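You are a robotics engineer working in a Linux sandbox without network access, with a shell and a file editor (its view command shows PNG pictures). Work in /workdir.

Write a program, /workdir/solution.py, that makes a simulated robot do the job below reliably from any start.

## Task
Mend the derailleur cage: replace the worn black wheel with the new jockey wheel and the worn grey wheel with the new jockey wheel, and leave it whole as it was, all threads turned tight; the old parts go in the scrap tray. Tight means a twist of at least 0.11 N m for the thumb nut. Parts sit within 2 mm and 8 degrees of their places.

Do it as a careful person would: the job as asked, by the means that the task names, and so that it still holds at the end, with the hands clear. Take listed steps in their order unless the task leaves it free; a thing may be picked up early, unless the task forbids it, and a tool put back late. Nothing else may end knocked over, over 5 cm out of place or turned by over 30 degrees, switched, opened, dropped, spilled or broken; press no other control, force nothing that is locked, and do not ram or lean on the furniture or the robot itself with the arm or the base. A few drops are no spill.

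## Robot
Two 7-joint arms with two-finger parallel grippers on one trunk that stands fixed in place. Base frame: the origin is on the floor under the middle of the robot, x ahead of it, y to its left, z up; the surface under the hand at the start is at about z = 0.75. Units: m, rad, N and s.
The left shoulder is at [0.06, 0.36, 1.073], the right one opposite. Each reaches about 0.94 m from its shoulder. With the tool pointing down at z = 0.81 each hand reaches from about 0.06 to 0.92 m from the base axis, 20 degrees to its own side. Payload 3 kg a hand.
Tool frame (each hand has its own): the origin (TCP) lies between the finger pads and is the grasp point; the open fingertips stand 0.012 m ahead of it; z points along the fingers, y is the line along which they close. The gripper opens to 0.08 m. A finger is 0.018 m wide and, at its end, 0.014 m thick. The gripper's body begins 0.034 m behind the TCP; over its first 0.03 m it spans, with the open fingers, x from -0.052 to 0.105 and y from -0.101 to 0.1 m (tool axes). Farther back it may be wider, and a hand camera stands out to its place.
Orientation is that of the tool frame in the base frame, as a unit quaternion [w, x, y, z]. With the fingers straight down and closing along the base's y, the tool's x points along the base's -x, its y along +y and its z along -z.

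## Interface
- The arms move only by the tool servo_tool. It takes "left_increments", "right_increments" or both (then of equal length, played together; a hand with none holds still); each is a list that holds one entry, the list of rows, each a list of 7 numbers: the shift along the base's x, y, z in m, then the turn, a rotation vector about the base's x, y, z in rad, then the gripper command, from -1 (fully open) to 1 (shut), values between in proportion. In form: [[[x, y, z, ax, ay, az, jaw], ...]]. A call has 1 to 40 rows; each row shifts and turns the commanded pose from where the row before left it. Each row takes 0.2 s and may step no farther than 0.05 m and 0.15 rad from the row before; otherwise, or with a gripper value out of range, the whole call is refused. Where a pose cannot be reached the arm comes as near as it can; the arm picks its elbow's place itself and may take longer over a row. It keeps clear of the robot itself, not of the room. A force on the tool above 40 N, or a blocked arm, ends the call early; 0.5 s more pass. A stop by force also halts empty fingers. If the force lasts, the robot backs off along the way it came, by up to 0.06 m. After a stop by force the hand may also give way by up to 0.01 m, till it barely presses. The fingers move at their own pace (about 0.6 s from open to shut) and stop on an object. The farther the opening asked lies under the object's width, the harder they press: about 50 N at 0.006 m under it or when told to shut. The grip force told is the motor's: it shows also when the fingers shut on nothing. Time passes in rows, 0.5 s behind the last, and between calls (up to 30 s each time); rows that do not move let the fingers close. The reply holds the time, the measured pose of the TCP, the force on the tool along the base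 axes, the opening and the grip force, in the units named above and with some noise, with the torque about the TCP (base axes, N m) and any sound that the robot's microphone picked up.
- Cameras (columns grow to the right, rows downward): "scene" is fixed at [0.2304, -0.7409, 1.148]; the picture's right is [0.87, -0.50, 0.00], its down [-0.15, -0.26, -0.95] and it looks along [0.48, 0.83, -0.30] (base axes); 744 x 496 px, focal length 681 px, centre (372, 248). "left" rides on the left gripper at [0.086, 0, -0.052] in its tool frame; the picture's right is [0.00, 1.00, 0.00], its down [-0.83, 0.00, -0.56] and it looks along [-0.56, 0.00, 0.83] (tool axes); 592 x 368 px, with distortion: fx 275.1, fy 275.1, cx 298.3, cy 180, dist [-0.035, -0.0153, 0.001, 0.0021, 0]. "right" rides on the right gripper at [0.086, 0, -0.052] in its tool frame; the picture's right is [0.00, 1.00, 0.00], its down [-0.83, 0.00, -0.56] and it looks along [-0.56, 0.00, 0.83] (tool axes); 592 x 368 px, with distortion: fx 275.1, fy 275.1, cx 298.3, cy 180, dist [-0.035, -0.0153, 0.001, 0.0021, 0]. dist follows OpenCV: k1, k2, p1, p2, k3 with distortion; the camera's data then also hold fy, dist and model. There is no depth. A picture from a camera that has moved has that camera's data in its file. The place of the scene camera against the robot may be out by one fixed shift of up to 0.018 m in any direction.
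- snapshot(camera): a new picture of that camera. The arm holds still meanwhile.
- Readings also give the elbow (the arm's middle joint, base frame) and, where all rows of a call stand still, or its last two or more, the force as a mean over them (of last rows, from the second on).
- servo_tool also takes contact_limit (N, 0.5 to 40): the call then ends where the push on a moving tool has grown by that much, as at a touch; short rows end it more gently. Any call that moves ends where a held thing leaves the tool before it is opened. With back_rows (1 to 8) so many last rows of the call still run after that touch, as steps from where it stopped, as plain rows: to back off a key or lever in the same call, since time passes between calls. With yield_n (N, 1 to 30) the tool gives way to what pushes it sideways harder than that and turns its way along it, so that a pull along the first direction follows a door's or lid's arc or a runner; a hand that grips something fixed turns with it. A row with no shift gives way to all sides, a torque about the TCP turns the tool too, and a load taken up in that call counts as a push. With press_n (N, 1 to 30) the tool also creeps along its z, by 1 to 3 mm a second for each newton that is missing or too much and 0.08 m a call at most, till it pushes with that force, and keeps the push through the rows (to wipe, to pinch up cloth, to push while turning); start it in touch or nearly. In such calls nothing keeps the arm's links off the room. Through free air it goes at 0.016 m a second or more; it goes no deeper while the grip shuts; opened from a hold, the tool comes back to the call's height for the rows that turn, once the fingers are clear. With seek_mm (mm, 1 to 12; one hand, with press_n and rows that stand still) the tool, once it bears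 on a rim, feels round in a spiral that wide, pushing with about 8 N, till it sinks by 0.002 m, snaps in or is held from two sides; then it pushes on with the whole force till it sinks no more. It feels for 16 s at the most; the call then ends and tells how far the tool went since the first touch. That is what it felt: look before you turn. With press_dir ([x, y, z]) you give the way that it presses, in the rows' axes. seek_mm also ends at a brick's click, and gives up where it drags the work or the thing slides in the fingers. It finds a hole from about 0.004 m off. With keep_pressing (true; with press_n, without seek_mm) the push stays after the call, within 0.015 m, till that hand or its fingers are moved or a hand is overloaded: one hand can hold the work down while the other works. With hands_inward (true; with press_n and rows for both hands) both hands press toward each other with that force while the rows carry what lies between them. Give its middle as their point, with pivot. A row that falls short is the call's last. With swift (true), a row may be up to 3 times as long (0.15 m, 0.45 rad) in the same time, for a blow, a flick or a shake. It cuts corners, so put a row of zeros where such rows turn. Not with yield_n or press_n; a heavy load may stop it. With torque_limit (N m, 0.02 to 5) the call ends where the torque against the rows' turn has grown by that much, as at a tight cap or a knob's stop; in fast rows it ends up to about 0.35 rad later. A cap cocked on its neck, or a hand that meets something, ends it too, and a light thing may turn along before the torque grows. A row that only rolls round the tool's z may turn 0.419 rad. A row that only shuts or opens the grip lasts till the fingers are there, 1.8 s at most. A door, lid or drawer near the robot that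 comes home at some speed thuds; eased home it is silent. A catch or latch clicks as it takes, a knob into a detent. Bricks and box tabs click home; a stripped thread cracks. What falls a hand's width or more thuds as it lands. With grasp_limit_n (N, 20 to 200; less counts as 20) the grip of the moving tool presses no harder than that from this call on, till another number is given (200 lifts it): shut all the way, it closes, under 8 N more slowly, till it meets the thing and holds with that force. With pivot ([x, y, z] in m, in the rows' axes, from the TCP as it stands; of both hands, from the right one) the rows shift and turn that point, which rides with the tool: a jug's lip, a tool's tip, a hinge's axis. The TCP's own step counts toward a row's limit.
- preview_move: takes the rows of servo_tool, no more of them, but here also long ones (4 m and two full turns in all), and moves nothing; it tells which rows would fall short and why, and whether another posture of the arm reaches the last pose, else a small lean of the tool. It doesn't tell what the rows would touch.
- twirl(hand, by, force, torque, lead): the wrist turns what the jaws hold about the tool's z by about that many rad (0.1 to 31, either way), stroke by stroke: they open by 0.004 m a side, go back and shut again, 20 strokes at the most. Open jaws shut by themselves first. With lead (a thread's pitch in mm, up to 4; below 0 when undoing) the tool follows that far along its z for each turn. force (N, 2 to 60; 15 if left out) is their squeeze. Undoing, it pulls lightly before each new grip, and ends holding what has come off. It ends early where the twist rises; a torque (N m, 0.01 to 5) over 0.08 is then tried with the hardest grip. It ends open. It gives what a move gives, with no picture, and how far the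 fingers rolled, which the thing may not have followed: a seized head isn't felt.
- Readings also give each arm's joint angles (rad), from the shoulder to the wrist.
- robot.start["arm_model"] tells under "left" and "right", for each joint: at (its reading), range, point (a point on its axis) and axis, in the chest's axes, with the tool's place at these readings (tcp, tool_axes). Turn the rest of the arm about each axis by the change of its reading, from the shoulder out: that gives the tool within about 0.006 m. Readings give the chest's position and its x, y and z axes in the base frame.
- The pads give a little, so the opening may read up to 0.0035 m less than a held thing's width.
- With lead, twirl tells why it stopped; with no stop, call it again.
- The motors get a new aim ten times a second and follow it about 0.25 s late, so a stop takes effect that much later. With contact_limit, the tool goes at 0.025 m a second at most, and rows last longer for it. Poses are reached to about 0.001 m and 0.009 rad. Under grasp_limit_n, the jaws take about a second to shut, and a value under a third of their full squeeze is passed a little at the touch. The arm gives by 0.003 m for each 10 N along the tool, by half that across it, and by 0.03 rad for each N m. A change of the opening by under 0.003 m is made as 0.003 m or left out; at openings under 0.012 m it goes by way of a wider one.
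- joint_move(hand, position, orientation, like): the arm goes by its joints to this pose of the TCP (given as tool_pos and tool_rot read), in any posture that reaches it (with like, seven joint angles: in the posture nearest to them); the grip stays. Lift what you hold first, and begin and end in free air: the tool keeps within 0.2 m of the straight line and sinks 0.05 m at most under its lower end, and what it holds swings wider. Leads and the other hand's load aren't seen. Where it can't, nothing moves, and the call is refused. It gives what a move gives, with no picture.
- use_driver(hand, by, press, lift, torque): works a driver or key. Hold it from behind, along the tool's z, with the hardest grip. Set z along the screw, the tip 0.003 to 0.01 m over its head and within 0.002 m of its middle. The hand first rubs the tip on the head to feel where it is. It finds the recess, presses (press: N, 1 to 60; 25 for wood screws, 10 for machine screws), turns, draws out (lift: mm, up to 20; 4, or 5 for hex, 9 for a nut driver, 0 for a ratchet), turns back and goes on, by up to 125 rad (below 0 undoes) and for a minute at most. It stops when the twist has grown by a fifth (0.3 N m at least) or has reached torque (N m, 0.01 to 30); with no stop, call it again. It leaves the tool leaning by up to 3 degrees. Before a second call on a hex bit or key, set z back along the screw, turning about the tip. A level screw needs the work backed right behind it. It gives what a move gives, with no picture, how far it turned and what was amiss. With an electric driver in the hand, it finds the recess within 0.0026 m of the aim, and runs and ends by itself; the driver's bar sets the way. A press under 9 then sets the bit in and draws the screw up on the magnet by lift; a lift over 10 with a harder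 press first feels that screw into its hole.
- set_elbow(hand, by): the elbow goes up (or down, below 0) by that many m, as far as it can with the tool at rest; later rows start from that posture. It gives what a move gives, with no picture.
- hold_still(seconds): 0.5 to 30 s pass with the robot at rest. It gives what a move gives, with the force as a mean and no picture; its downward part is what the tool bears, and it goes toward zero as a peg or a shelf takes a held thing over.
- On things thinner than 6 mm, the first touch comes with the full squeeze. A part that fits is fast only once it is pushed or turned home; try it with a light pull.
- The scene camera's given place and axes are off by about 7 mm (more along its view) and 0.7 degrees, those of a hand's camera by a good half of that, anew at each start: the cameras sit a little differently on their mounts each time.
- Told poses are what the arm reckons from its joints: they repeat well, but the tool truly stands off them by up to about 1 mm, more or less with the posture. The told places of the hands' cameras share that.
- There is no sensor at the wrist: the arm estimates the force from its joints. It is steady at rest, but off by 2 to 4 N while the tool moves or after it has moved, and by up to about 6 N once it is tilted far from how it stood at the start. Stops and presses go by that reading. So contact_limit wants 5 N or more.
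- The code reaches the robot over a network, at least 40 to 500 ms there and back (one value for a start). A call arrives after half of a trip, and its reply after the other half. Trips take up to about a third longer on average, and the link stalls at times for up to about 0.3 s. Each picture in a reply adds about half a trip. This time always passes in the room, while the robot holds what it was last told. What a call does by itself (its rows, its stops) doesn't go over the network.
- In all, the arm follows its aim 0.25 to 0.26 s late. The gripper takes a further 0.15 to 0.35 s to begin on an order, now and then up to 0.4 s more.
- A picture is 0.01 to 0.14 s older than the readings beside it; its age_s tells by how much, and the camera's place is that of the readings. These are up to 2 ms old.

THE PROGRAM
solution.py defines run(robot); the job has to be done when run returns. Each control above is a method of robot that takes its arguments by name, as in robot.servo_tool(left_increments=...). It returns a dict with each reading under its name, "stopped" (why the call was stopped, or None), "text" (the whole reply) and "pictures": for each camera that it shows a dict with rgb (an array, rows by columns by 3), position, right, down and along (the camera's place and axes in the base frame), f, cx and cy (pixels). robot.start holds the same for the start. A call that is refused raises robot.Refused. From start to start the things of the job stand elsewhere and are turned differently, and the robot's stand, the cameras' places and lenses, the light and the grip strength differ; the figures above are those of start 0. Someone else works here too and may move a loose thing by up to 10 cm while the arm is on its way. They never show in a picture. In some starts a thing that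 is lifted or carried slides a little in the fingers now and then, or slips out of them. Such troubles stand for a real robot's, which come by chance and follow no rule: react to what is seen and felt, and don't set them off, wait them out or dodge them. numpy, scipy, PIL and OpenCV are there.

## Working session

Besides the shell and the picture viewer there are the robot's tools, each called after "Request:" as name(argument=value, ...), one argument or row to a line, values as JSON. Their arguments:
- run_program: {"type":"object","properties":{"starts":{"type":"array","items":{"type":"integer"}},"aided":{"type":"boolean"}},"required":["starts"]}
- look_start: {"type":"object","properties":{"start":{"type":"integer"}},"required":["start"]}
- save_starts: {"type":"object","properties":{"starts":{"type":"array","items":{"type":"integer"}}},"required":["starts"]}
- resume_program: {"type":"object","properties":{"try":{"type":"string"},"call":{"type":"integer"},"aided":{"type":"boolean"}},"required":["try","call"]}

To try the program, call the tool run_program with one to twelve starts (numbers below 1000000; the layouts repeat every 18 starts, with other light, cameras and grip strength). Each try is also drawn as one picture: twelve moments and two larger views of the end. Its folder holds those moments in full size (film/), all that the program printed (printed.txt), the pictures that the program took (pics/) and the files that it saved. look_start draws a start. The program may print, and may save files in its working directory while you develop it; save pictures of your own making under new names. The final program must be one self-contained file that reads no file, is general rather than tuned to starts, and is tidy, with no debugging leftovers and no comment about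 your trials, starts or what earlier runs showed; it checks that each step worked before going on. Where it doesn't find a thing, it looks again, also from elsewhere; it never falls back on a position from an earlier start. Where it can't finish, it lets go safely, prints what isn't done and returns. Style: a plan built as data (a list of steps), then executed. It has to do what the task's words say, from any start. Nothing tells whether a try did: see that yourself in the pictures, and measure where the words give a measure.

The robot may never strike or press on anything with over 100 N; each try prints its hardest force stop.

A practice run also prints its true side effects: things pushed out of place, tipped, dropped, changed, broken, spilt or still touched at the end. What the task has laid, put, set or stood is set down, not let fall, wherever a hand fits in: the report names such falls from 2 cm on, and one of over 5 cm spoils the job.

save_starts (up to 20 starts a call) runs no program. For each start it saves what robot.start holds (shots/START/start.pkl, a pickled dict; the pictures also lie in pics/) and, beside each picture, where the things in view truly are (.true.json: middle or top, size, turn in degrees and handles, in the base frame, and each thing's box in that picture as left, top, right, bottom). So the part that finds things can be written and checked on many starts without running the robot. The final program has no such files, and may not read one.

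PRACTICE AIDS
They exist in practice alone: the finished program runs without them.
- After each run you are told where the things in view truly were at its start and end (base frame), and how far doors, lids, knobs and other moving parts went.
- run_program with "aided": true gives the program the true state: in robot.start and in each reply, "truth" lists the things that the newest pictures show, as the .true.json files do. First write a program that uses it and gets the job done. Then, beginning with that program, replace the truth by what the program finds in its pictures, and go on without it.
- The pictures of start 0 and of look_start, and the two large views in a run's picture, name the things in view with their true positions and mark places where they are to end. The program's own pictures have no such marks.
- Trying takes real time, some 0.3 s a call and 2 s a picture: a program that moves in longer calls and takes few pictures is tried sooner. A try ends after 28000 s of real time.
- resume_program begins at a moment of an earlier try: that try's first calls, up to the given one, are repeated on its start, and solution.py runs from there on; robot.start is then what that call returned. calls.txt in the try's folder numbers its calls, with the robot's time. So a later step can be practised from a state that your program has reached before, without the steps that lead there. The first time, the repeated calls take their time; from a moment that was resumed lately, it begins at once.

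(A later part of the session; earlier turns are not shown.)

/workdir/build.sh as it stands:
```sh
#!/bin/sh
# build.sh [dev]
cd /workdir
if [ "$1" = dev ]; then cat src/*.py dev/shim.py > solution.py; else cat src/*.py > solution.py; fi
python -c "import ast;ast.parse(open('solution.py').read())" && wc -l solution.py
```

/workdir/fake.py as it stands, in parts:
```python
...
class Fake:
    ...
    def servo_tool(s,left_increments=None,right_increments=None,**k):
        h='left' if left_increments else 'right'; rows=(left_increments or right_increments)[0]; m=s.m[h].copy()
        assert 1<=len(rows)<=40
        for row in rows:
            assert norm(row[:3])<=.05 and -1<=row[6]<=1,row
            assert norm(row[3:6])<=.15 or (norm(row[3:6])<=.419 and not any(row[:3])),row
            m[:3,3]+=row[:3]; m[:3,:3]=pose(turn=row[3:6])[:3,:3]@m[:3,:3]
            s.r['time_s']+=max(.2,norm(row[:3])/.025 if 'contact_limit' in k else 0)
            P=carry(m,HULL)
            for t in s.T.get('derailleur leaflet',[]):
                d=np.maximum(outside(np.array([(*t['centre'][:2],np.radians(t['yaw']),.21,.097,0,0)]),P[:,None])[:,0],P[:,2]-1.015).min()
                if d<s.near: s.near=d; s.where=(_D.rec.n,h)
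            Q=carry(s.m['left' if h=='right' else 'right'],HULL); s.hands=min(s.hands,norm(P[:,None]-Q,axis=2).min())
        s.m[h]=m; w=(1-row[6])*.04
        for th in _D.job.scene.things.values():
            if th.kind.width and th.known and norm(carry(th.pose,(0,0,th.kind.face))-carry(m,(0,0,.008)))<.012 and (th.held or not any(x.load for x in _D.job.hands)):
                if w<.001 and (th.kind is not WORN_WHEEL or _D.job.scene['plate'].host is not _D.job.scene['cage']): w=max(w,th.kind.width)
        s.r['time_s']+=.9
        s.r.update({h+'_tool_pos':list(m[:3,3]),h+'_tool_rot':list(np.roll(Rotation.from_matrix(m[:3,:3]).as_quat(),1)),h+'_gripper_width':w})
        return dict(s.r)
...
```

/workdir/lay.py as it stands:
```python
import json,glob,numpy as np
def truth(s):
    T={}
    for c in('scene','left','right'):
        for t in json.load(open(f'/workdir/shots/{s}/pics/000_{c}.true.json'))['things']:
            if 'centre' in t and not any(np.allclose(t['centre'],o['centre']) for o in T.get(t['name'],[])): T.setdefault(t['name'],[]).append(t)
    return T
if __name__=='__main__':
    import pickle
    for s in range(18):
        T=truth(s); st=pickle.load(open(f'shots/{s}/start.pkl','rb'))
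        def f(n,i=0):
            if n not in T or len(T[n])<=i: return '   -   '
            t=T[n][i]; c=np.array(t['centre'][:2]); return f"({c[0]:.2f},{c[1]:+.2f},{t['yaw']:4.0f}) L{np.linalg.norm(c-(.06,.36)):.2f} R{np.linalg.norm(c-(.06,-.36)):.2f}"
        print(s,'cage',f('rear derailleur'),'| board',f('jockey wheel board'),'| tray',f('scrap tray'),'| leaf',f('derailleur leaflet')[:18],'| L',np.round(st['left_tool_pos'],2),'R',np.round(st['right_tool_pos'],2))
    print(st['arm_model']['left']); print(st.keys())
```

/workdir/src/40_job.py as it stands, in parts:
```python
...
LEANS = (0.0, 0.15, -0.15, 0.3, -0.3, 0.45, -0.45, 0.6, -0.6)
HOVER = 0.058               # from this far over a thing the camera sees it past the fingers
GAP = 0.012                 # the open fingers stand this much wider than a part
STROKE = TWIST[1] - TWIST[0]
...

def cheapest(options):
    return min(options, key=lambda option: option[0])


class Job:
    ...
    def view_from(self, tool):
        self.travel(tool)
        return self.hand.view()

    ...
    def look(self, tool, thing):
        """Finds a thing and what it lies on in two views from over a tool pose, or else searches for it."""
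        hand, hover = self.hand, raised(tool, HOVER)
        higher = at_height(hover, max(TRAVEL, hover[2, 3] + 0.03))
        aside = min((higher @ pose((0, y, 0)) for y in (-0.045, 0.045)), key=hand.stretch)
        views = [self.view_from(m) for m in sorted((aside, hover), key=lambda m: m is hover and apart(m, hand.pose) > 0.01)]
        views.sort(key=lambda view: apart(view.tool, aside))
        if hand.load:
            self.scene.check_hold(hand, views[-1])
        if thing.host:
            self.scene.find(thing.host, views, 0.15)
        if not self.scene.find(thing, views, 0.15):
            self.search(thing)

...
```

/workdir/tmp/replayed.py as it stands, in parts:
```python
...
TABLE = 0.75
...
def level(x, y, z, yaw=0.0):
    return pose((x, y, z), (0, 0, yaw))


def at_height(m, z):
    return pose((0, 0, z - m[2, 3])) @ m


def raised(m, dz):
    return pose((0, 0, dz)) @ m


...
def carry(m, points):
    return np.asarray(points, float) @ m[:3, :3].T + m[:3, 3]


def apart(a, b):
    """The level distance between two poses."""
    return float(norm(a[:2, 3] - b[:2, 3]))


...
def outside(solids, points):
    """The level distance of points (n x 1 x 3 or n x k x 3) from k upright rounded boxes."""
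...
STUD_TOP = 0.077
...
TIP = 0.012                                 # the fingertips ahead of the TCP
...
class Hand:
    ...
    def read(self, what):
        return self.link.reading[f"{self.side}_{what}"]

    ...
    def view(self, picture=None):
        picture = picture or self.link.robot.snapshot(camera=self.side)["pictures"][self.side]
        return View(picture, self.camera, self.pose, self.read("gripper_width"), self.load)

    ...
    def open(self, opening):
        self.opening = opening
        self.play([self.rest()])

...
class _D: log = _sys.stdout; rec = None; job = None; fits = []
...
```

```bash
cd /workdir && python - <<'E'
p='fake.py'; s=open(p).read()
s=s.replace("and norm(carry(th.pose,(0,0,th.kind.face))-carry(m,(0,0,.008)))<.012 and (th.held or not any(x.load for x in _D.job.hands)):","and (th.held or norm(carry(th.pose,(0,0,th.kind.face))-carry(m,(0,0,.008)))<.012 and not any(x.load for x in _D.job.hands)):")
open(p,'w').write(s)
p='src/40_job.py'; s=open(p).read()
s=s.replace('''def cheapest(options):''','''def hovering(tool):
    """The pose over a tool pose from where the camera sees past the fingers, and these clear the studs."""
    return at_height(tool, max(tool[2, 3] + 0.058, TABLE + STUD_TOP + TIP + 0.006))


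def cheapest(options):''')
s=s.replace("HOVER = 0.058               # from this far over a thing the camera sees it past the fingers\n","")
s=s.replace("hand, hover = self.hand, raised(tool, HOVER)","hand, hover = self.hand, hovering(tool)")
s=s.replace("raised(tool, HOVER)","hovering(tool)")
s=s.replace('''        views = [self.view_from(m) for m in sorted((aside, hover), key=lambda m: m is hover and apart(m, hand.pose) > 0.01)]
        views.sort(key=lambda view: apart(view.tool, aside))
''','''        if apart(hover, hand.pose) < 0.01:
            views = [self.view_from(m) for m in (hover, aside)][::-1]
        else:
            views = [self.view_from(m) for m in (aside, hover)]
''')
open(p,'w').write(s)
E
time python fake.py 0 1 2 3 4 5 6 7 8 9 10 11 12 13 14 15 16 17 | grep -v "^The cage"; for s in 0 2 9; do echo; grep -E "^ grip|^==" tmp/fake$s.txt | uniq -w 20 | grep grip | cut -c1-90; done
```

```text
0 t 698 calls 330 leaflet -0.002 (67, 'left') hands 0.082
1 t 696 calls 330 leaflet -0.002 (169, 'left') hands 0.082
2 t 690 calls 330 leaflet 0.027 (321, 'left') hands 0.082
3 t 686 calls 330 leaflet 0.049 (182, 'left') hands 0.082
4 t 687 calls 330 leaflet 0.009 (182, 'left') hands 0.082
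5 t 696 calls 330 leaflet 0.008 (169, 'left') hands 0.082
6 t 697 calls 330 leaflet 9 None hands 0.082
7 t 750 calls 348 leaflet 0.045 (153, 'right') hands 0.082
8 t 696 calls 330 leaflet 0.012 (169, 'left') hands 0.082
9 t 752 calls 347 leaflet -0.029 (141, 'right') hands 0.082
10 t 697 calls 330 leaflet 0.029 (67, 'left') hands 0.081
11 t 727 calls 346 leaflet -0.014 (184, 'right') hands 0.082
12 t 696 calls 330 leaflet 0.015 (127, 'left') hands 0.082
13 t 698 calls 330 leaflet 0.031 (131, 'left') hands 0.082
14 t 691 calls 330 leaflet -0.001 (169, 'left') hands 0.082
15 t 686 calls 330 leaflet 0.039 (127, 'left') hands 0.082
16 t 750 calls 348 leaflet 0.037 (142, 'right') hands 0.082
17 t 693 calls 330 leaflet 0.016 (169, 'left') hands 0.079

 grip first nut: cost 3.1 left twist0.78 lean0.00 stretch0.536 at[0.6607 0.1951 0.8322] 0.
 grip second nut: cost 3.0 left twist0.88 lean0.00 stretch0.574 at[0.6773 0.1229 0.8322] 0
 grip plate: cost 0.9 left twist-1.03 lean0.00 stretch0.555 at[0.669  0.159  0.8235] 0.0s
 grip worn black wheel: cost 3.4 left twist-0.93 lean0.00 stretch0.537 at[0.6607 0.1951 0.
 grip first new wheel: cost 0.4 left twist0.70 lean0.00 stretch0.513 at[0.6532 0.3757 0.77
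 grip worn grey wheel: cost 3.1 left twist-0.55 lean0.00 stretch0.575 at[0.6773 0.1229 0.8
 grip second new wheel: cost 0.4 left twist0.83 lean0.00 stretch0.508 at[0.6388 0.4666 0.7
 grip plate: cost 0.6 left twist-1.50 lean0.00 stretch0.375 at[0.5116 0.3999 0.7793] 0.0s
 grip first nut: cost 2.5 left twist-0.84 lean0.00 stretch0.333 at[0.4672 0.3928 0.7735] 0
 grip first nut: cost 4.2 left twist-0.65 lean0.00 stretch0.535 at[0.6607 0.1951 0.8375] 0
 grip second nut: cost 2.3 left twist-0.03 lean0.00 stretch0.335 at[0.4598 0.4524 0.7735] 
 grip second nut: cost 4.1 left twist0.02 lean0.00 stretch0.574 at[0.6773 0.1229 0.8375] 0

 grip first nut: cost 3.1 left twist0.70 lean0.00 stretch0.633 at[0.7052 0.0398 0.8322] 0.
 grip second nut: cost 3.1 left twist0.79 lean0.00 stretch0.604 at[ 0.6468 -0.0058  0.8322
 grip plate: cost 0.4 left twist1.17 lean0.00 stretch0.618 at[0.676  0.017  0.8235] 0.0s
 grip worn black wheel: cost 3.0 left twist0.98 lean0.00 stretch0.634 at[0.7052 0.0398 0.8
 grip first new wheel: cost 0.2 left twist0.34 lean0.00 stretch0.633 at[0.7526 0.1799 0.77
 grip worn grey wheel: cost 2.9 left twist0.79 lean0.00 stretch0.605 at[ 0.6468 -0.0058  0
 grip second new wheel: cost 0.2 left twist0.22 lean0.00 stretch0.660 at[0.7958 0.2612 0.7
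 grip plate: cost 0.6 left twist1.21 lean0.00 stretch0.518 at[0.6541 0.2844 0.7793] 0.0s
 grip first nut: cost 2.6 left twist0.89 lean0.00 stretch0.478 at[0.6144 0.3055 0.7735] 0.
 grip first nut: cost 4.2 left twist0.70 lean0.00 stretch0.633 at[0.7052 0.0398 0.8375] 0.
 grip second nut: cost 2.3 left twist0.04 lean0.00 stretch0.505 at[0.6443 0.3576 0.7735] 0
 grip second nut: cost 4.1 left twist-0.06 lean0.00 stretch0.604 at[ 0.6468 -0.0058  0.837

 grip first nut: cost 4.9 right twist-0.07 lean0.00 stretch0.571 at[ 0.6842 -0.1519  0.832
 grip second nut: cost 3.1 right twist-0.99 lean0.00 stretch0.507 at[ 0.6338 -0.2061  0.83
 grip plate: cost 1.0 right twist-0.53 lean0.00 stretch0.540 at[ 0.659  -0.179   0.8235] 0
 grip plate: cost 0.8 right twist-0.53 lean0.00 stretch0.540 at[ 0.659  -0.179   0.8235] 0
 grip worn black wheel: cost 2.9 right twist-0.64 lean0.00 stretch0.572 at[ 0.6842 -0.1519
 grip first new wheel: cost 3.2 right twist0.14 lean0.30 stretch0.695 at[0.7859 0.0389 0.7
 grip worn grey wheel: cost 2.8 right twist-0.13 lean0.00 stretch0.508 at[ 0.6338 -0.2061 
 grip second new wheel: cost 4.6 left twist0.09 lean0.30 stretch0.647 at[0.8049 0.1299 0.7
 grip plate: cost 3.0 right twist-0.70 lean0.00 stretch0.685 at[0.6641 0.1128 0.7793] 0.0s
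 grip plate: cost 0.8 right twist-0.70 lean0.00 stretch0.685 at[0.6641 0.1128 0.7793] 0.0s
 grip first nut: cost 2.4 right twist-0.33 lean0.00 stretch0.658 at[0.6201 0.1222 0.7735] 
 grip first nut: cost 4.1 right twist-0.36 lean0.00 stretch0.571 at[ 0.6842 -0.1519  0.837
 grip second nut: cost 2.4 right twist-0.16 lean0.00 stretch0.613 at[0.6096 0.0631 0.7735]
 grip second nut: cost 4.1 right twist-0.13 lean0.00 stretch0.507 at[ 0.6338 -0.2061  0.83
real	1m15.972s
user	1m13.205s
sys	0m0.362s
```

```bash
cd /workdir && python - <<'E'
p='fake.py'; s=open(p).read()
s=s.replace("d=np.maximum(outside(np.array([(*t['centre'][:2],np.radians(t['yaw']),.21,.097,0,0)]),P[:,None])[:,0],P[:,2]-1.015).min()",
"L=carry(inv(level(*t['centre'][:2],.75,np.radians(t['yaw']))),P); d=np.max([np.abs(L[:,0])-.21,np.abs(L[:,1])-.097,L[:,2]-.265,(L[:,2]*.193-(L[:,1]+.097)*.265)/.328],axis=0).min()")
open(p,'w').write(s)
E
(python fake.py 0 1 4 5 & python fake.py 8 9 11 14 17; wait) | grep -v "^The cage"; ./build.sh dev
```

```text
0 t 698 calls 330 leaflet 0.012 (65, 'left') hands 0.082
8 t 696 calls 330 leaflet 0.029 (321, 'left') hands 0.082
1 t 696 calls 330 leaflet 0.032 (321, 'left') hands 0.082
9 t 752 calls 347 leaflet 0.032 (338, 'right') hands 0.082
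4 t 687 calls 330 leaflet 0.044 (175, 'left') hands 0.082
11 t 727 calls 346 leaflet 0.042 (184, 'right') hands 0.082
5 t 696 calls 330 leaflet 0.04 (65, 'left') hands 0.082
14 t 691 calls 330 leaflet 0.047 (175, 'left') hands 0.082
17 t 693 calls 330 leaflet 0.054 (175, 'left') hands 0.079
1209 solution.py
```

Request:
run_program(
  starts=[0,2,7,9],
  aided=true,
)

```text
start 0: the program ran to its end; ended at 961 s after 408 calls; force stops 0; side effects: none; picture: runs/008_start0/film.png
truly, at the start (base frame, m): rear derailleur middle [0.669, 0.159, 0.789], turned -77.0 degrees; new jockey wheel middle [0.641, 0.465, 0.771], turned -81.0 degrees; new jockey wheel middle [0.654, 0.374, 0.771], turned -81.0 degrees; cage plate middle [0.669, 0.159, 0.817], turned -77.0 degrees; thumb nut middle [0.661, 0.195, 0.823], turned -77.0 degrees; thumb nut middle [0.677, 0.123, 0.823], turned -77.0 degrees; worn black wheel middle [0.661, 0.194, 0.81], turned -77.0 degrees; worn grey wheel middle [0.678, 0.122, 0.81], turned -77.0 degrees; scrap tray top [0.536, -0.055, 0.754], turned -83.0 degrees; derailleur leaflet middle [0.788, -0.223, 0.883], turned -86.0 degrees; scrap tray middle [0.536, -0.055, 0.764], turned -83.0 degrees; jockey wheel board middle [0.563, 0.408, 0.76], turned -81.0 degrees; pliers middle [0.823, 0.035, 0.755], turned -83.0 degrees; pliers handle middle [0.831, 0.039, 0.755], turned to -0.0 degrees (shut -6.0, open 32.0); box spanner middle [0.825, 0.132, 0.767], turned -66.0 degrees
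truly, at the end (base frame, m): rear derailleur middle [0.667, 0.16, 0.789], turned -77.0 degrees; new jockey wheel middle [0.675, 0.125, 0.81], turned 168.0 degrees; new jockey wheel middle [0.658, 0.196, 0.81], turned -175.0 degrees; cage plate middle [0.667, 0.161, 0.817], turned -78.0 degrees; thumb nut middle [0.659, 0.196, 0.823], turned 146.0 degrees; thumb nut middle [0.675, 0.124, 0.823], turned 133.0 degrees; worn black wheel middle [0.554, -0.037, 0.758], turned -2.0 degrees; worn grey wheel middle [0.519, -0.073, 0.758], turned -17.0 degrees; scrap tray top [0.536, -0.055, 0.754], turned -83.0 degrees; jockey wheel board middle [0.563, 0.408, 0.76], turned -81.0 degrees; spare pedal middle [0.554, -0.561, 0.761], turned 3.0 degrees; spare pedal platform middle [0.556, -0.617, 0.761], turned to 0.0 degrees (shut 0.0, open 360.0)
truly, parts that move: pliers handle turns from -6 (shut) to 32 (open) degrees: -0 at the start, -0 to -0 on the way, -0 at the end; spare pedal platform turns from 0 (shut) to 360 (open) degrees: 0 at the start, 0 to 0 on the way, 0 at the end; ninth length of chain turns from -100 (shut) to 100 (open) degrees: -0 at the start, -0 to -0 on the way, -0 at the end; eighth length of chain turns from -100 (shut) to 100 (open) degrees: 0 at the start, 0 to 0 on the way, 0 at the end; second length of chain turns from -100 (shut) to 100 (open) degrees: -0 at the start, -0 to -0 on the way, -0 at the end; derailleur cage turns from 0 (shut) to 70 (open) degrees: -0 at the start, -0 to -0 on the way, -0 at the end; third length of chain turns from -100 (shut) to 100 (open) degrees: -0 at the start, -0 to -0 on the way, -0 at the end; fourth length of chain turns from -100 (shut) to 100 (open) degrees: 0 at the start, 0 to 0 on the way, 0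 at the end
Trying to put the plate back: the plate does not go down to its place.
Trying to put the plate back: the plate does not go down to its place.
The cage is mended and the worn wheels are in the scrap tray.

start 2: the program ran to its end; ended at 300 s after 110 calls; force stops 0; side effects: none; picture: runs/008_start2/film.png
truly, at the start (base frame, m): rear derailleur middle [0.676, 0.017, 0.789], turned -142.0 degrees; new jockey wheel middle [0.912, 0.196, 0.771], turned -130.0 degrees; new jockey wheel middle [0.852, 0.126, 0.771], turned -130.0 degrees; cage plate middle [0.676, 0.017, 0.817], turned -142.0 degrees; thumb nut middle [0.705, 0.04, 0.823], turned -142.0 degrees; thumb nut middle [0.647, -0.006, 0.823], turned -142.0 degrees; worn black wheel middle [0.705, 0.04, 0.81], turned -142.0 degrees; worn grey wheel middle [0.647, -0.006, 0.81], turned -142.0 degrees; scrap tray top [0.547, -0.127, 0.754], turned -120.0 degrees; scrap tray middle [0.547, -0.127, 0.764], turned -120.0 degrees; derailleur leaflet middle [0.628, -0.408, 0.883], turned -118.0 degrees; pliers handle middle [0.839, -0.228, 0.755], turned to -0.0 degrees (shut -6.0, open 32.0); pliers middle [0.83, -0.227, 0.755], turned -120.0 degrees; box spanner middle [0.89, -0.15, 0.767], turned -102.0 degrees
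truly, at the end (base frame, m): rear derailleur middle [0.676, 0.017, 0.789], turned -142.0 degrees; new jockey wheel middle [0.912, 0.196, 0.771], turned -130.0 degrees; new jockey wheel middle [0.852, 0.126, 0.771], turned -130.0 degrees; cage plate middle [0.676, 0.017, 0.817], turned -142.0 degrees; thumb nut middle [0.705, 0.04, 0.823], turned -142.0 degrees; thumb nut middle [0.647, -0.006, 0.823], turned -142.0 degrees; worn black wheel middle [0.705, 0.04, 0.81], turned -142.0 degrees; worn grey wheel middle [0.647, -0.006, 0.81], turned -142.0 degrees; scrap tray top [0.547, -0.127, 0.754], turned -120.0 degrees; spare pedal middle [0.258, -0.544, 0.761], turned -34.0 degrees; pedal middle [0.354, -0.6, 0.761], turned -20.0 degrees; derailleur leaflet middle [0.628, -0.408, 0.883], turned -118.0 degrees; spare pedal platform middle [0.227, -0.59, 0.761], turned to 0.0 degrees (shut 0.0, open 360.0); pedal platform middle [0.335, -0.652, 0.761], turned to 0.0 degrees (shut 0.0, open 360.0); grease brush middle [0.42, -0.704, 0.756], turned -117.0 degrees
truly, parts that move: pliers handle turns from -6 (shut) to 32 (open) degrees: -0 at the start, -0 to -0 on the way, -0 at the end; spare pedal platform turns from 0 (shut) to 360 (open) degrees: 0 at the start, 0 to 0 on the way, 0 at the end; pedal platform turns from 0 (shut) to 360 (open) degrees: 0 at the start, 0 to 0 on the way, 0 at the end
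Trying to find the cage, the board and the tray: the tray is not to be seen.
Trying to find the cage, the board and the tray: the tray is not to be seen.
Trying to find the cage, the board and the tray: the tray is not to be seen.
Trying to find the cage, the board and the tray: the tray is not to be seen.
Trying to find the cage, the board and the tray: the tray is not to be seen.
Trying to find the cage, the board and the tray: the tray is not to be seen.
Not done: find the cage, the board and the tray; undo the first nut; lay the first nut aside; undo the second nut; lay the second nut aside; lay the plate aside; scrap the worn black wheel; fit a new wheel in its place; scrap the worn grey wheel; fit a new wheel in its place; put the plate back; set the first nut on its stud; tighten the first nut; set the second nut on its stud; tighten the second nut; take the hands clear.

start 7: the program ran to its end; ended at 345 s after 110 calls; force stops 0; side effects: none; picture: runs/008_start7/film.png
truly, at the start (base frame, m): rear derailleur middle [0.547, -0.112, 0.789], turned -85.0 degrees; new jockey wheel middle [0.744, 0.2, 0.771], turned -99.0 degrees; new jockey wheel middle [0.73, 0.109, 0.771], turned -99.0 degrees; cage plate middle [0.547, -0.112, 0.817], turned -85.0 degrees; thumb nut middle [0.544, -0.075, 0.823], turned -85.0 degrees; thumb nut middle [0.551, -0.149, 0.823], turned -85.0 degrees; worn black wheel middle [0.544, -0.076, 0.81], turned -85.0 degrees; worn grey wheel middle [0.551, -0.149, 0.81], turned -85.0 degrees; scrap tray top [0.703, -0.141, 0.754], turned 79.0 degrees; jockey wheel board middle [0.653, 0.168, 0.76], turned -99.0 degrees; derailleur leaflet middle [0.649, -0.562, 0.883], turned -95.0 degrees; scrap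 tray middle [0.703, -0.141, 0.764], turned 79.0 degrees; derailleur cage middle [1.002, 0.335, 0.876], turned to -0.0 degrees (shut 0.0, open 70.0)
truly, at the end (base frame, m): rear derailleur middle [0.547, -0.112, 0.789], turned -85.0 degrees; new jockey wheel middle [0.744, 0.2, 0.771], turned -99.0 degrees; new jockey wheel middle [0.73, 0.109, 0.771], turned -99.0 degrees; cage plate middle [0.547, -0.112, 0.817], turned -85.0 degrees; thumb nut middle [0.544, -0.075, 0.823], turned -85.0 degrees; thumb nut middle [0.551, -0.149, 0.823], turned -85.0 degrees; worn black wheel middle [0.544, -0.076, 0.81], turned -85.0 degrees; worn grey wheel middle [0.551, -0.149, 0.81], turned -85.0 degrees; scrap tray top [0.703, -0.141, 0.754], turned 79.0 degrees; derailleur leaflet middle [0.649, -0.562, 0.883], turned -95.0 degrees
truly, parts that move: derailleur cage turns from 0 (shut) to 70 (open) degrees: -0 at the start, -0 to -0 on the way, -0 at the end
Trying to find the cage, the board and the tray: the tray is not to be seen.
Trying to find the cage, the board and the tray: the tray is not to be seen.
Trying to find the cage, the board and the tray: the tray is not to be seen.
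Trying to find the cage, the board and the tray: the tray is not to be seen.
Trying to find the cage, the board and the tray: the tray is not to be seen.
Trying to find the cage, the board and the tray: the tray is not to be seen.
Not done: find the cage, the board and the tray; undo the first nut; lay the first nut aside; undo the second nut; lay the second nut aside; lay the plate aside; scrap the worn black wheel; fit a new wheel in its place; scrap the worn grey wheel; fit a new wheel in its place; put the plate back; set the first nut on its stud; tighten the first nut; set the second nut on its stud; tighten the second nut; take the hands clear.

start 9: the program ran to its end; ended at 965 s after 380 calls; force stops 0; side effects: none; picture: runs/008_start9/film.png
truly, at the start (base frame, m): rear derailleur middle [0.659, -0.179, 0.789], turned -133.0 degrees; new jockey wheel middle [0.808, 0.129, 0.771], turned -102.0 degrees; new jockey wheel middle [0.788, 0.038, 0.771], turned -102.0 degrees; cage plate middle [0.659, -0.179, 0.817], turned -133.0 degrees; thumb nut middle [0.684, -0.152, 0.823], turned -133.0 degrees; thumb nut middle [0.634, -0.206, 0.823], turned -133.0 degrees; worn black wheel middle [0.684, -0.152, 0.81], turned -133.0 degrees; worn grey wheel middle [0.633, -0.206, 0.81], turned -133.0 degrees; scrap tray top [0.519, -0.355, 0.754], turned -105.0 degrees; scrap tray middle [0.519, -0.355, 0.764], turned -105.0 degrees; jockey wheel board middle [0.715, 0.102, 0.76], turned -102.0 degrees; derailleur leaflet middle [0.653, -0.597, 0.883], turned -100.0 degrees
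truly, at the end (base frame, m): rear derailleur middle [0.659, -0.179, 0.789], turned -133.0 degrees; new jockey wheel middle [0.634, -0.206, 0.81], turned -68.0 degrees; new jockey wheel middle [0.684, -0.152, 0.81], turned -116.0 degrees; cage plate middle [0.659, -0.178, 0.817], turned -133.0 degrees; thumb nut middle [0.684, -0.152, 0.823], turned -41.0 degrees; thumb nut middle [0.634, -0.206, 0.823], turned -68.0 degrees; worn black wheel middle [0.504, -0.331, 0.758], turned 158.0 degrees; worn grey wheel middle [0.533, -0.374, 0.758], turned -170.0 degrees; scrap tray top [0.52, -0.353, 0.754], turned -105.0 degrees; scrap tray middle [0.52, -0.353, 0.764], turned -105.0 degrees; derailleur leaflet middle [0.653, -0.597, 0.883], turned -100.0 degrees
truly, parts that move: pliers handle turns from -6 (shut) to 32 (open) degrees: -0 at the start, -0 to -0 on the way, -0 at the end; ninth length of chain turns from -100 (shut) to 100 (open) degrees: -0 at the start, -0 to -0 on the way, -0 at the end; second length of chain turns from -100 (shut) to 100 (open) degrees: -0 at the start, -0 to -0 on the way, -0 at the end; third length of chain turns from -100 (shut) to 100 (open) degrees: -0 at the start, -0 to -0 on the way, -0 at the end; derailleur cage turns from 0 (shut) to 70 (open) degrees: -0 at the start, -0 to -0 on the way, -0 at the end; fourth length of chain turns from -100 (shut) to 100 (open) degrees: 0 at the start, 0 to 0 on the way, 0 at the end; fifth length of chain turns from -100 (shut) to 100 (open) degrees: -0 at the start, -0 to -0 on the way, -0 at the end; sixth length of chain turns from -100 (shut) to 100 (open) degrees: -0 at the start, -0 to -0 on the way, -0 at the end
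The cage is mended and the worn wheels are in the scrap tray.
```

```bash
cd /workdir && grep -hE "discover" runs/008_start2/log.txt runs/008_start7/log.txt | awk 'NR<=4||(NR>=25&&NR<=28)' | cut -c1-220; grep -vE "^  #|^ grip" runs/008_start0/log.txt | sed -E 's/\(true yaw[^)]*\)//' | cut -c1-170
```

```text
 discover cage: [0.6781 0.0085 0.75  ] yaw-141.6 tilt0.0 ERR[ 2.1 -8.5] dyaw0.4 (true yaw-142.0 tilt0) [0.29/48 0.50/71 *0.76/170 *0.64/26 0.37/85 *0.77/161 0.34/47 0.42/43] 4.4s
 discover board: [0.8234 0.2085 0.75  ] yaw-129.8 tilt0.0 [*0.97/24 0.42/5 0.12/0 *1.00/46 0.25/4 0.33/0 0.00/0 0.25/1] 2.3s
 discover tray: FAILED [0.00/0 0.56/22 *0.98/27 0.13/8 0.15/3 *0.97/27 0.88/1 0.51/8] 9.5s
 discover tray: FAILED [0.88/1 0.51/8 *0.98/19 0.35/2 0.53/0 *0.84/21 0.11/1 0.32/0] 15.8s
 discover cage: [ 0.5541 -0.1101  0.75  ] yaw-84.4 tilt0.0 ERR[7.1 1.9] dyaw0.6 (true yaw-85.0 tilt0) [0.35/67 0.32/4 *0.83/200 0.20/64 0.17/38 *0.84/250 0.14/42 0.16/48] 4.3s
 discover board: [0.6593 0.1696 0.75  ] yaw-98.3 tilt0.0 [0.36/11 0.39/7 *1.00/99 0.34/13 0.30/9 *1.00/19 0.54/15 0.62/2] 2.4s
 discover tray: FAILED [0.00/0 0.43/7 *0.97/10 0.29/12 0.17/0 *0.97/26 0.39/9 0.19/5] 9.5s
 discover tray: FAILED [0.15/0 0.23/10 0.60/28 *0.96/26 0.09/4 0.00/0 *0.74/25 0.13/0] 14.8s
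== find the cage, the board and the tray (t0)
 discover cage: [0.6715 0.1557 0.75  ] yaw-77.9 tilt0.0 ERR[ 2.5 -3.3] dyaw-0.9  [0.29/67 0.29/72 *0.70/215 0.33/85 0.27/83 *0.80/192 0.32/97 0.35/107] 4.5s
 discover board: [0.5679 0.4063 0.75  ] yaw-81.9 tilt0.0 [0.44/0 *0.98/99 0.42/3 0.32/11 *1.00/44 0.49/8 0.49/0 0.10/3] 2.3s
 discover tray: [ 0.5408 -0.0562  0.75  ] yaw-83.6 tilt0.0 ERR[ 4.8 -1.2] dyaw-0.6  [0.00/0 0.00/0 1.00/1 0.00/0 0.00/0 *1.00/37 0.00/0 0.00/0] 9.5s
== undo the first nut (t12)
 find cage: OK [0.6714 0.1558 0.75  ] yaw-77.5 tilt0.0 ERR[ 2.4 -3.2] dyaw-0.5  [*0.64/145 *0.63/142] 0.2s
 calibrated left [ 1.634  -2.2399 -6.1111 -2.9866 -2.3582 -1.8689] [0.6688 0.1584 0.75  ] yaw-77.5 tilt0.0 ERR[-0.2 -0.6] dyaw-0.5  1.2s
 find cage: OK [0.6681 0.1578 0.75  ] yaw-77.5 tilt0.0 ERR[-0.9 -1.2] dyaw-0.5  [*0.75/432 *0.75/429] 0.3s
 find first nut: OK [0.6601 0.1942 0.8177] yaw-75.1 tilt0.0 ERR[-0.9 -0.8 -0.3] dyaw1.9  [*0.94/73 *0.93/71 0.46/27] 0.1s
== lay the first nut aside (t138)
 hold first nut: off[-0.0407  0.0425 15.1004] [0.4659 0.4519 0.8291] yaw-83.4 tilt0.3 ERR[-0.1 -0.1  0.1] dyaw89.6  0.2s
 find board: OK [0.5631 0.4053 0.75  ] yaw-82.0 tilt0.0 ERR[ 0.1 -2.7] dyaw-1.0  [*0.73/31 *0.73/31] 0.2s
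 find board: OK [0.5631 0.4055 0.75  ] yaw-82.0 tilt0.0 ERR[ 0.1 -2.5] dyaw-0.0  [*0.74/31 *0.74/31] 0.2s
 find first nut: OK [0.4604 0.4516 0.759 ] yaw-82.9 tilt0.0 ERR[-0.6 -0.4 -0. ] dyaw90.1  [*0.94/72 *0.94/72 0.34/21] 0.1s
== undo the second nut (t157)
 find cage: OK [0.6685 0.1581 0.75  ] yaw-77.5 tilt0.0 ERR[-0.5  0.1] dyaw-0.5  [*0.78/404 *0.78/404] 0.3s
 find second nut: OK [0.6766 0.1219 0.8177] yaw-76.2 tilt0.0 ERR[-0.4 -0.1 -0.3] dyaw0.8  [*0.95/73 *0.95/73 0.56/34] 0.1s
== lay the second nut aside (t247)
 hold second nut: off[ 1.1641 -0.1296 15.0619] [0.4766 0.3317 0.829 ] yaw-95.1 tilt1.7 ERR[-0.4 -1.2  0. ] dyaw136.0  0.2s
 find board: OK [0.5647 0.4065 0.75  ] yaw-81.8 tilt0.0 ERR[ 1.7 -1.5] dyaw0.2  [*0.71/79 *0.72/79] 0.2s
 find board: OK [0.5647 0.4064 0.75  ] yaw-81.8 tilt0.0 ERR[ 1.7 -1.6] dyaw-0.8  [*0.74/74 *0.74/75] 0.2s
 find second nut: OK [0.4798 0.3342 0.759 ] yaw-90.1 tilt0.0 ERR[-0.2 -0.8  0. ] dyaw141.0  [*0.96/74 *0.94/72 0.44/31] 0.1s
== lay the plate aside (t266)
 find cage: OK [0.6685 0.1577 0.75  ] yaw-77.6 tilt0.0 ERR[ 0.5 -0.3] dyaw-0.6  [*0.79/255 *0.79/255] 0.2s
 find plate: OK [0.6685 0.1574 0.8152] yaw-77.5 tilt0.0 ERR[ 0.5 -0.6 -0.6] dyaw-0.5  [*0.88/83 *0.89/86] 0.2s
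 hold plate: off[-0.2369  0.0083  7.1998] [0.513  0.3991 0.8376] yaw-82.1 tilt0.1 ERR[-0.  -0.9 -0.1] dyaw-0.1  0.7s
 find board: OK [0.5635 0.4073 0.75  ] yaw-82.0 tilt0.0 ERR[ 0.5 -0.7] dyaw-1.0  [*1.00/75 *1.00/75] 0.1s
 find board: OK [0.5634 0.4072 0.75  ] yaw-82.0 tilt0.0 ERR[ 0.4 -0.8] dyaw-1.0  [*1.00/100 0.53/7] 0.2s
 find plate: OK [0.5121 0.4001 0.771 ] yaw-82.4 tilt0.0 ERR[ 0.1 -0.9  0.3] dyaw-0.4  [*0.96/91 *0.96/91] 0.2s
== scrap the worn black wheel (t301)
 find cage: OK [0.6685 0.1577 0.75  ] yaw-77.5 tilt0.0 ERR[ 0.5 -0.3] dyaw-0.5  [*0.77/386 *0.77/386] 0.2s
 find worn black wheel: OK [0.6605 0.1939 0.8058] yaw-77.5 tilt0.0 ERR[ 0.5 -0.1  0.5] dyaw-0.5  [*0.74/148 *0.74/148] 0.2s
 hold worn black wheel: off[ 0.0088  0.4322 12.8998] [ 0.5591 -0.0373  0.8331] yaw-1.5 tilt0.4 ERR[-0.9  0.7  0.8] dyaw-0.5  0.3s
 find tray: FAILED [ 0.5408 -0.0562  0.75  ] yaw-83.6 tilt0.0 ERR[ 4.8 -1.2] dyaw-0.6  [0.36/24 0.41/38 0.44/42 0.17/7 0.07/5 0.41/38 0.05/3 0.05/0] 0.8s
 find tray: OK [ 0.5353 -0.0553  0.75  ] yaw-84.0 tilt0.0 ERR[-0.7 -0.3] dyaw-1.0  [*0.78/79 *0.78/79] 0.2s
 find tray: FAILED [ 0.5353 -0.0553  0.75  ] yaw-84.0 tilt0.0 ERR[-0.7 -0.3] dyaw-1.0  [0.58/71 0.37/33 0.41/38 0.09/3 0.22/5 0.37/33 0.05/0 0.06/3] 0.7s
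 find worn black wheel: OK [ 0.5527 -0.0374  0.754 ] yaw-2.2 tilt0.0 ERR[-1.3 -0.4  0.7] dyaw-0.2  [*0.81/163 *0.81/162] 0.2s
== fit a new wheel in its place (t347)
 find board: OK [0.563  0.4075 0.75  ] yaw-81.9 tilt0.0 ERR[-0.  -0.5] dyaw-0.9  [*1.00/85 *1.00/85] 0.2s
 find first new wheel: OK [0.6543 0.3738 0.7665] yaw-82.0 tilt0.0 ERR[ 0.3 -0.2  0.2] dyaw-1.0  [*0.88/182 *0.88/181] 0.2s
 hold first new wheel: off[-2.2885  0.25   13.7323] [0.6623 0.1929 0.8626] yaw-175.5 tilt1.2 ERR[ 1.2 -2.  -0.7] dyaw-0.5  0.3s
 find cage: OK [0.6689 0.1557 0.75  ] yaw-77.5 tilt0.0 ERR[ 0.9 -2.3] dyaw-0.5  [*0.67/79 *0.67/79] 0.1s
 find cage: OK [0.6686 0.1574 0.75  ] yaw-77.5 tilt0.0 ERR[ 0.6 -0.6] dyaw-0.5  [*0.70/328 *0.70/330] 0.2s
 find first new wheel: OK [0.6604 0.1936 0.8058] yaw-175.9 tilt0.0 ERR[ 0.4 -0.4  0.5] dyaw-0.9  [*0.68/133 *0.68/132] 0.1s
== scrap the worn grey wheel (t385)
 find cage: OK [0.6689 0.1579 0.75  ] yaw-77.4 tilt0.0 ERR[ 0.9 -0.1] dyaw-0.4  [*0.72/330 *0.73/331] 0.2s
 find worn grey wheel: OK [0.6772 0.1218 0.8058] yaw-78.3 tilt0.0 ERR[ 0.2 -0.2  0.5] dyaw-1.3  [*0.69/128 *0.70/134] 0.1s
 hold worn grey wheel: off[ 0.5104 -0.4597 11.4   ] [ 0.5174 -0.0749  0.8338] yaw-18.2 tilt0.4 ERR[-0.6 -0.9 -0.5] dyaw-1.2  0.3s
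 find tray: OK [ 0.537  -0.0551  0.75  ] yaw-83.9 tilt0.0 ERR[ 1.  -0.1] dyaw-0.9  [*0.82/61 *0.83/63] 0.1s
 find tray: FAILED [ 0.537  -0.0551  0.75  ] yaw-83.9 tilt0.0 ERR[ 1.  -0.1] dyaw-0.9  [0.69/66 0.22/24 0.24/26 0.13/7 0.07/5 0.22/24 0.10/8 0.07/3] 0.8s
 find worn grey wheel: OK [ 0.5185 -0.0731  0.754 ] yaw-17.6 tilt0.0 ERR[-0.5 -0.1  0.7] dyaw-0.6  [*0.85/173 *0.84/169] 0.1s
== fit a new wheel in its place (t420)
 find board: OK [0.5625 0.4072 0.75  ] yaw-81.9 tilt0.0 ERR[-0.5 -0.8] dyaw-0.9  [*0.95/98 *0.95/98] 0.2s
 find second new wheel: OK [0.6407 0.4654 0.7665] yaw-82.0 tilt0.0 ERR[-0.3  0.4  0.2] dyaw-1.0  [*0.85/170 *0.86/172] 0.2s
 hold second new wheel: off[-0.2913  0.4018 11.4978] [0.6773 0.1219 0.8646] yaw168.2 tilt0.4 ERR[ 1.3 -0.2  0.3] dyaw-0.8  0.3s
 find cage: OK [0.669  0.1577 0.75  ] yaw-77.3 tilt0.0 ERR[ 1.  -0.3] dyaw-0.3  [*0.73/236 *0.73/236] 0.2s
 find cage: OK [0.6689 0.1577 0.75  ] yaw-77.3 tilt0.0 ERR[ 0.9 -0.3] dyaw-0.3  [*0.66/322 *0.66/322] 0.2s
 find second new wheel: OK [0.677  0.1218 0.8058] yaw167.2 tilt0.0 ERR[ 1.  -1.2  0.5] dyaw-1.8  [*0.58/110 *0.57/110] 0.1s
== put the plate back (t466)
 find board: OK [0.5638 0.4072 0.75  ] yaw-82.0 tilt0.0 ERR[ 0.8 -0.8] dyaw-1.0  [*1.00/100 0.56/9] 0.2s
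 find plate: OK [0.5125 0.4001 0.771 ] yaw-82.3 tilt0.0 ERR[ 0.5 -0.9  0.3] dyaw-0.3  [*0.93/94 *0.93/94] 0.2s
 hold plate: off[0.6368 0.0217 7.9016] [0.6691 0.1586 0.8736] yaw-77.1 tilt0.2 ERR[ 0.1 -0.4  3.8] dyaw-0.1  0.7s
 find cage: OK [0.6688 0.1577 0.75  ] yaw-77.5 tilt0.0 ERR[ 0.8 -0.3] dyaw-0.5  [*0.62/173 *0.62/173] 0.2s
!! Trying to put the plate back: the plate does not go down to its place.
 hold plate: off[0.6368 0.0217 7.9016] [0.6254 0.1482 0.9032] yaw-77.4 tilt0.1 ERR[ 0.4 -0.8  3.4] dyaw-0.4  0.7s
 find cage: OK [0.6685 0.1577 0.75  ] yaw-77.5 tilt0.0 ERR[ 0.5 -1.3] dyaw-0.5  [*0.59/159 *0.59/159] 0.2s
!! Trying to put the plate back: the plate does not go down to its place.
 hold plate: off[0.6368 0.0217 7.9016] [0.5128 0.3999 0.8368] yaw-82.2 tilt0.3 ERR[ 0.8 -0.1  2. ] dyaw-0.2  0.7s
 find board: OK [0.5638 0.4073 0.75  ] yaw-82.0 tilt0.0 ERR[ 0.8 -0.7] dyaw-1.0  [*0.99/72 *0.99/72] 0.2s
 find board: OK [0.5637 0.4074 0.75  ] yaw-82.1 tilt0.0 ERR[ 0.7 -0.6] dyaw-1.1  [*1.00/89 0.55/8] 0.2s
 find plate: OK [0.5126 0.3996 0.771 ] yaw-82.5 tilt0.0 ERR[ 0.6 -0.4  0.2] dyaw-0.5  [*0.96/92 *0.96/92] 0.2s
 hold plate: off[ 0.0507 -0.0225  8.5003] [0.6689 0.1578 0.8734] yaw-77.0 tilt0.0 ERR[-0.1 -1.2  0.6] dyaw-0.0  0.8s
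 find cage: OK [0.6686 0.1577 0.75  ] yaw-77.5 tilt0.0 ERR[ 0.6 -1.3] dyaw-0.5  [*0.62/175 *0.62/175] 0.2s
 find cage: OK [0.6684 0.1577 0.75  ] yaw-77.6 tilt0.0 ERR[ 0.4 -1.3] dyaw-0.6  [*0.66/209 *0.66/209] 0.2s
 find plate: OK [0.6683 0.158  0.8152] yaw-78.1 tilt0.0 ERR[ 0.3 -1.  -0.5] dyaw-0.1  [*0.83/74 *0.83/74] 0.2s
== set the first nut on its stud (t607)
 find board: OK [0.5637 0.4063 0.75  ] yaw-81.9 tilt0.0 ERR[ 0.7 -1.7] dyaw-0.9  [*0.72/118 *0.72/118] 0.2s
 find first nut: OK [0.461  0.4519 0.759 ] yaw-82.8 tilt0.0 ERR[-0.  -0.1 -0. ] dyaw90.2  [*0.96/76 *0.97/77 0.57/36] 0.1s
 hold first nut: off[ 0.1773  0.0244 14.0988] [0.6609 0.194  0.8806] yaw-110.3 tilt0.1 ERR[-0.1 -1.  -0.4] dyaw131.8  0.2s
 find cage: OK [0.6683 0.158  0.75  ] yaw-77.5 tilt0.0 ERR[ 0.3 -1. ] dyaw-0.5  [*0.64/187 *0.64/187] 0.2s
 find cage: OK [0.6681 0.1579 0.75  ] yaw-77.4 tilt0.0 ERR[ 0.1 -1.1] dyaw-0.4  [*0.66/260 *0.66/259] 0.2s
 find first nut: FAILED [0.66  0.194 0.823] yaw-110.3 tilt0.0 ERR[-0. -1.  0.] dyaw130.8  [0.48/32 0.59/37 0.48/34 0.57/34 0.40/25 0.28/22 0.49/33 0.53/32] 2.4s
 find first nut: OK [0.6599 0.1942 0.823 ] yaw-110.2 tilt0.0 ERR[-0.1 -0.8  0. ] dyaw130.8  [*0.84/60 *0.84/60 0.41/23] 0.2s
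== tighten the first nut (t651)
 find cage: OK [0.6678 0.158  0.75  ] yaw-77.2 tilt0.0 ERR[-0.2 -1. ] dyaw-0.2  [*0.85/312 *0.85/312] 0.2s
 find first nut: OK [0.6596 0.1939 0.823 ] yaw-110.1 tilt0.0 ERR[-0.4 -1.1  0. ] dyaw131.0  [*0.87/66 *0.87/66 0.34/27] 0.1s
 find cage: OK [0.668  0.1583 0.75  ] yaw-77.0 tilt0.0 ERR[-0.  -0.7] dyaw-0.0  [*0.71/357 *0.71/357] 0.2s
 find first nut: OK [0.6595 0.1946 0.8177] yaw-108.9 tilt0.0 ERR[ 0.5 -0.4 -0.3] dyaw146.2  [*0.92/72 *0.92/72 0.51/28] 0.1s
== set the second nut on its stud (t774)
 find board: OK [0.5644 0.4067 0.75  ] yaw-81.9 tilt0.0 ERR[ 1.4 -1.3] dyaw-0.9  [*0.91/111 *0.92/114] 0.2s
 find second nut: OK [0.4798 0.3344 0.759 ] yaw-90.2 tilt0.0 ERR[-0.2 -0.6  0. ] dyaw140.9  [*0.99/79 *0.99/79 0.43/30] 0.1s
 hold second nut: off[ 0.1695  0.0101 14.1997] [0.6759 0.1218 0.8813] yaw-109.5 tilt0.1 ERR[-0.1 -0.2  0.3] dyaw141.5  0.2s
 find cage: OK [0.668  0.1586 0.75  ] yaw-76.9 tilt0.0 ERR[ 0.  -0.4] dyaw0.1  [*0.78/340 *0.78/340] 0.2s
 find cage: OK [0.6681 0.1587 0.75  ] yaw-77.0 tilt0.0 ERR[ 0.1 -0.3] dyaw-0.0  [*0.78/384 *0.78/384] 0.3s
 find second nut: OK [0.6762 0.1227 0.823 ] yaw-109.6 tilt0.0 ERR[ 0.2 -0.3  0. ] dyaw153.5  [*0.89/67 *0.89/67 0.36/25] 0.1s
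== tighten the second nut (t809)
 find cage: OK [0.6682 0.1585 0.75  ] yaw-77.0 tilt0.0 ERR[ 0.2 -0.5] dyaw-0.0  [*0.82/379 *0.82/379] 0.3s
 find second nut: OK [0.6762 0.1221 0.823 ] yaw-111.3 tilt0.0 ERR[ 0.2 -0.9  0. ] dyaw151.8  [*0.91/70 *0.91/70 0.42/26] 0.1s
 find cage: OK [0.6678 0.1601 0.75  ] yaw-77.3 tilt0.0 ERR[0.8 0.1] dyaw-0.3  [*0.79/421 *0.79/425] 0.3s
 find second nut: OK [0.6757 0.1237 0.8177] yaw-110.3 tilt0.0 ERR[ 0.7 -0.3 -0.3] dyaw157.8  [*0.88/66 0.44/24 *0.89/68] 0.1s
== take the hands clear (t955)
!! The cage is mended and the worn wheels are in the scrap tray.
== end (t961)
```

View /workdir/runs/008_start0/film.png

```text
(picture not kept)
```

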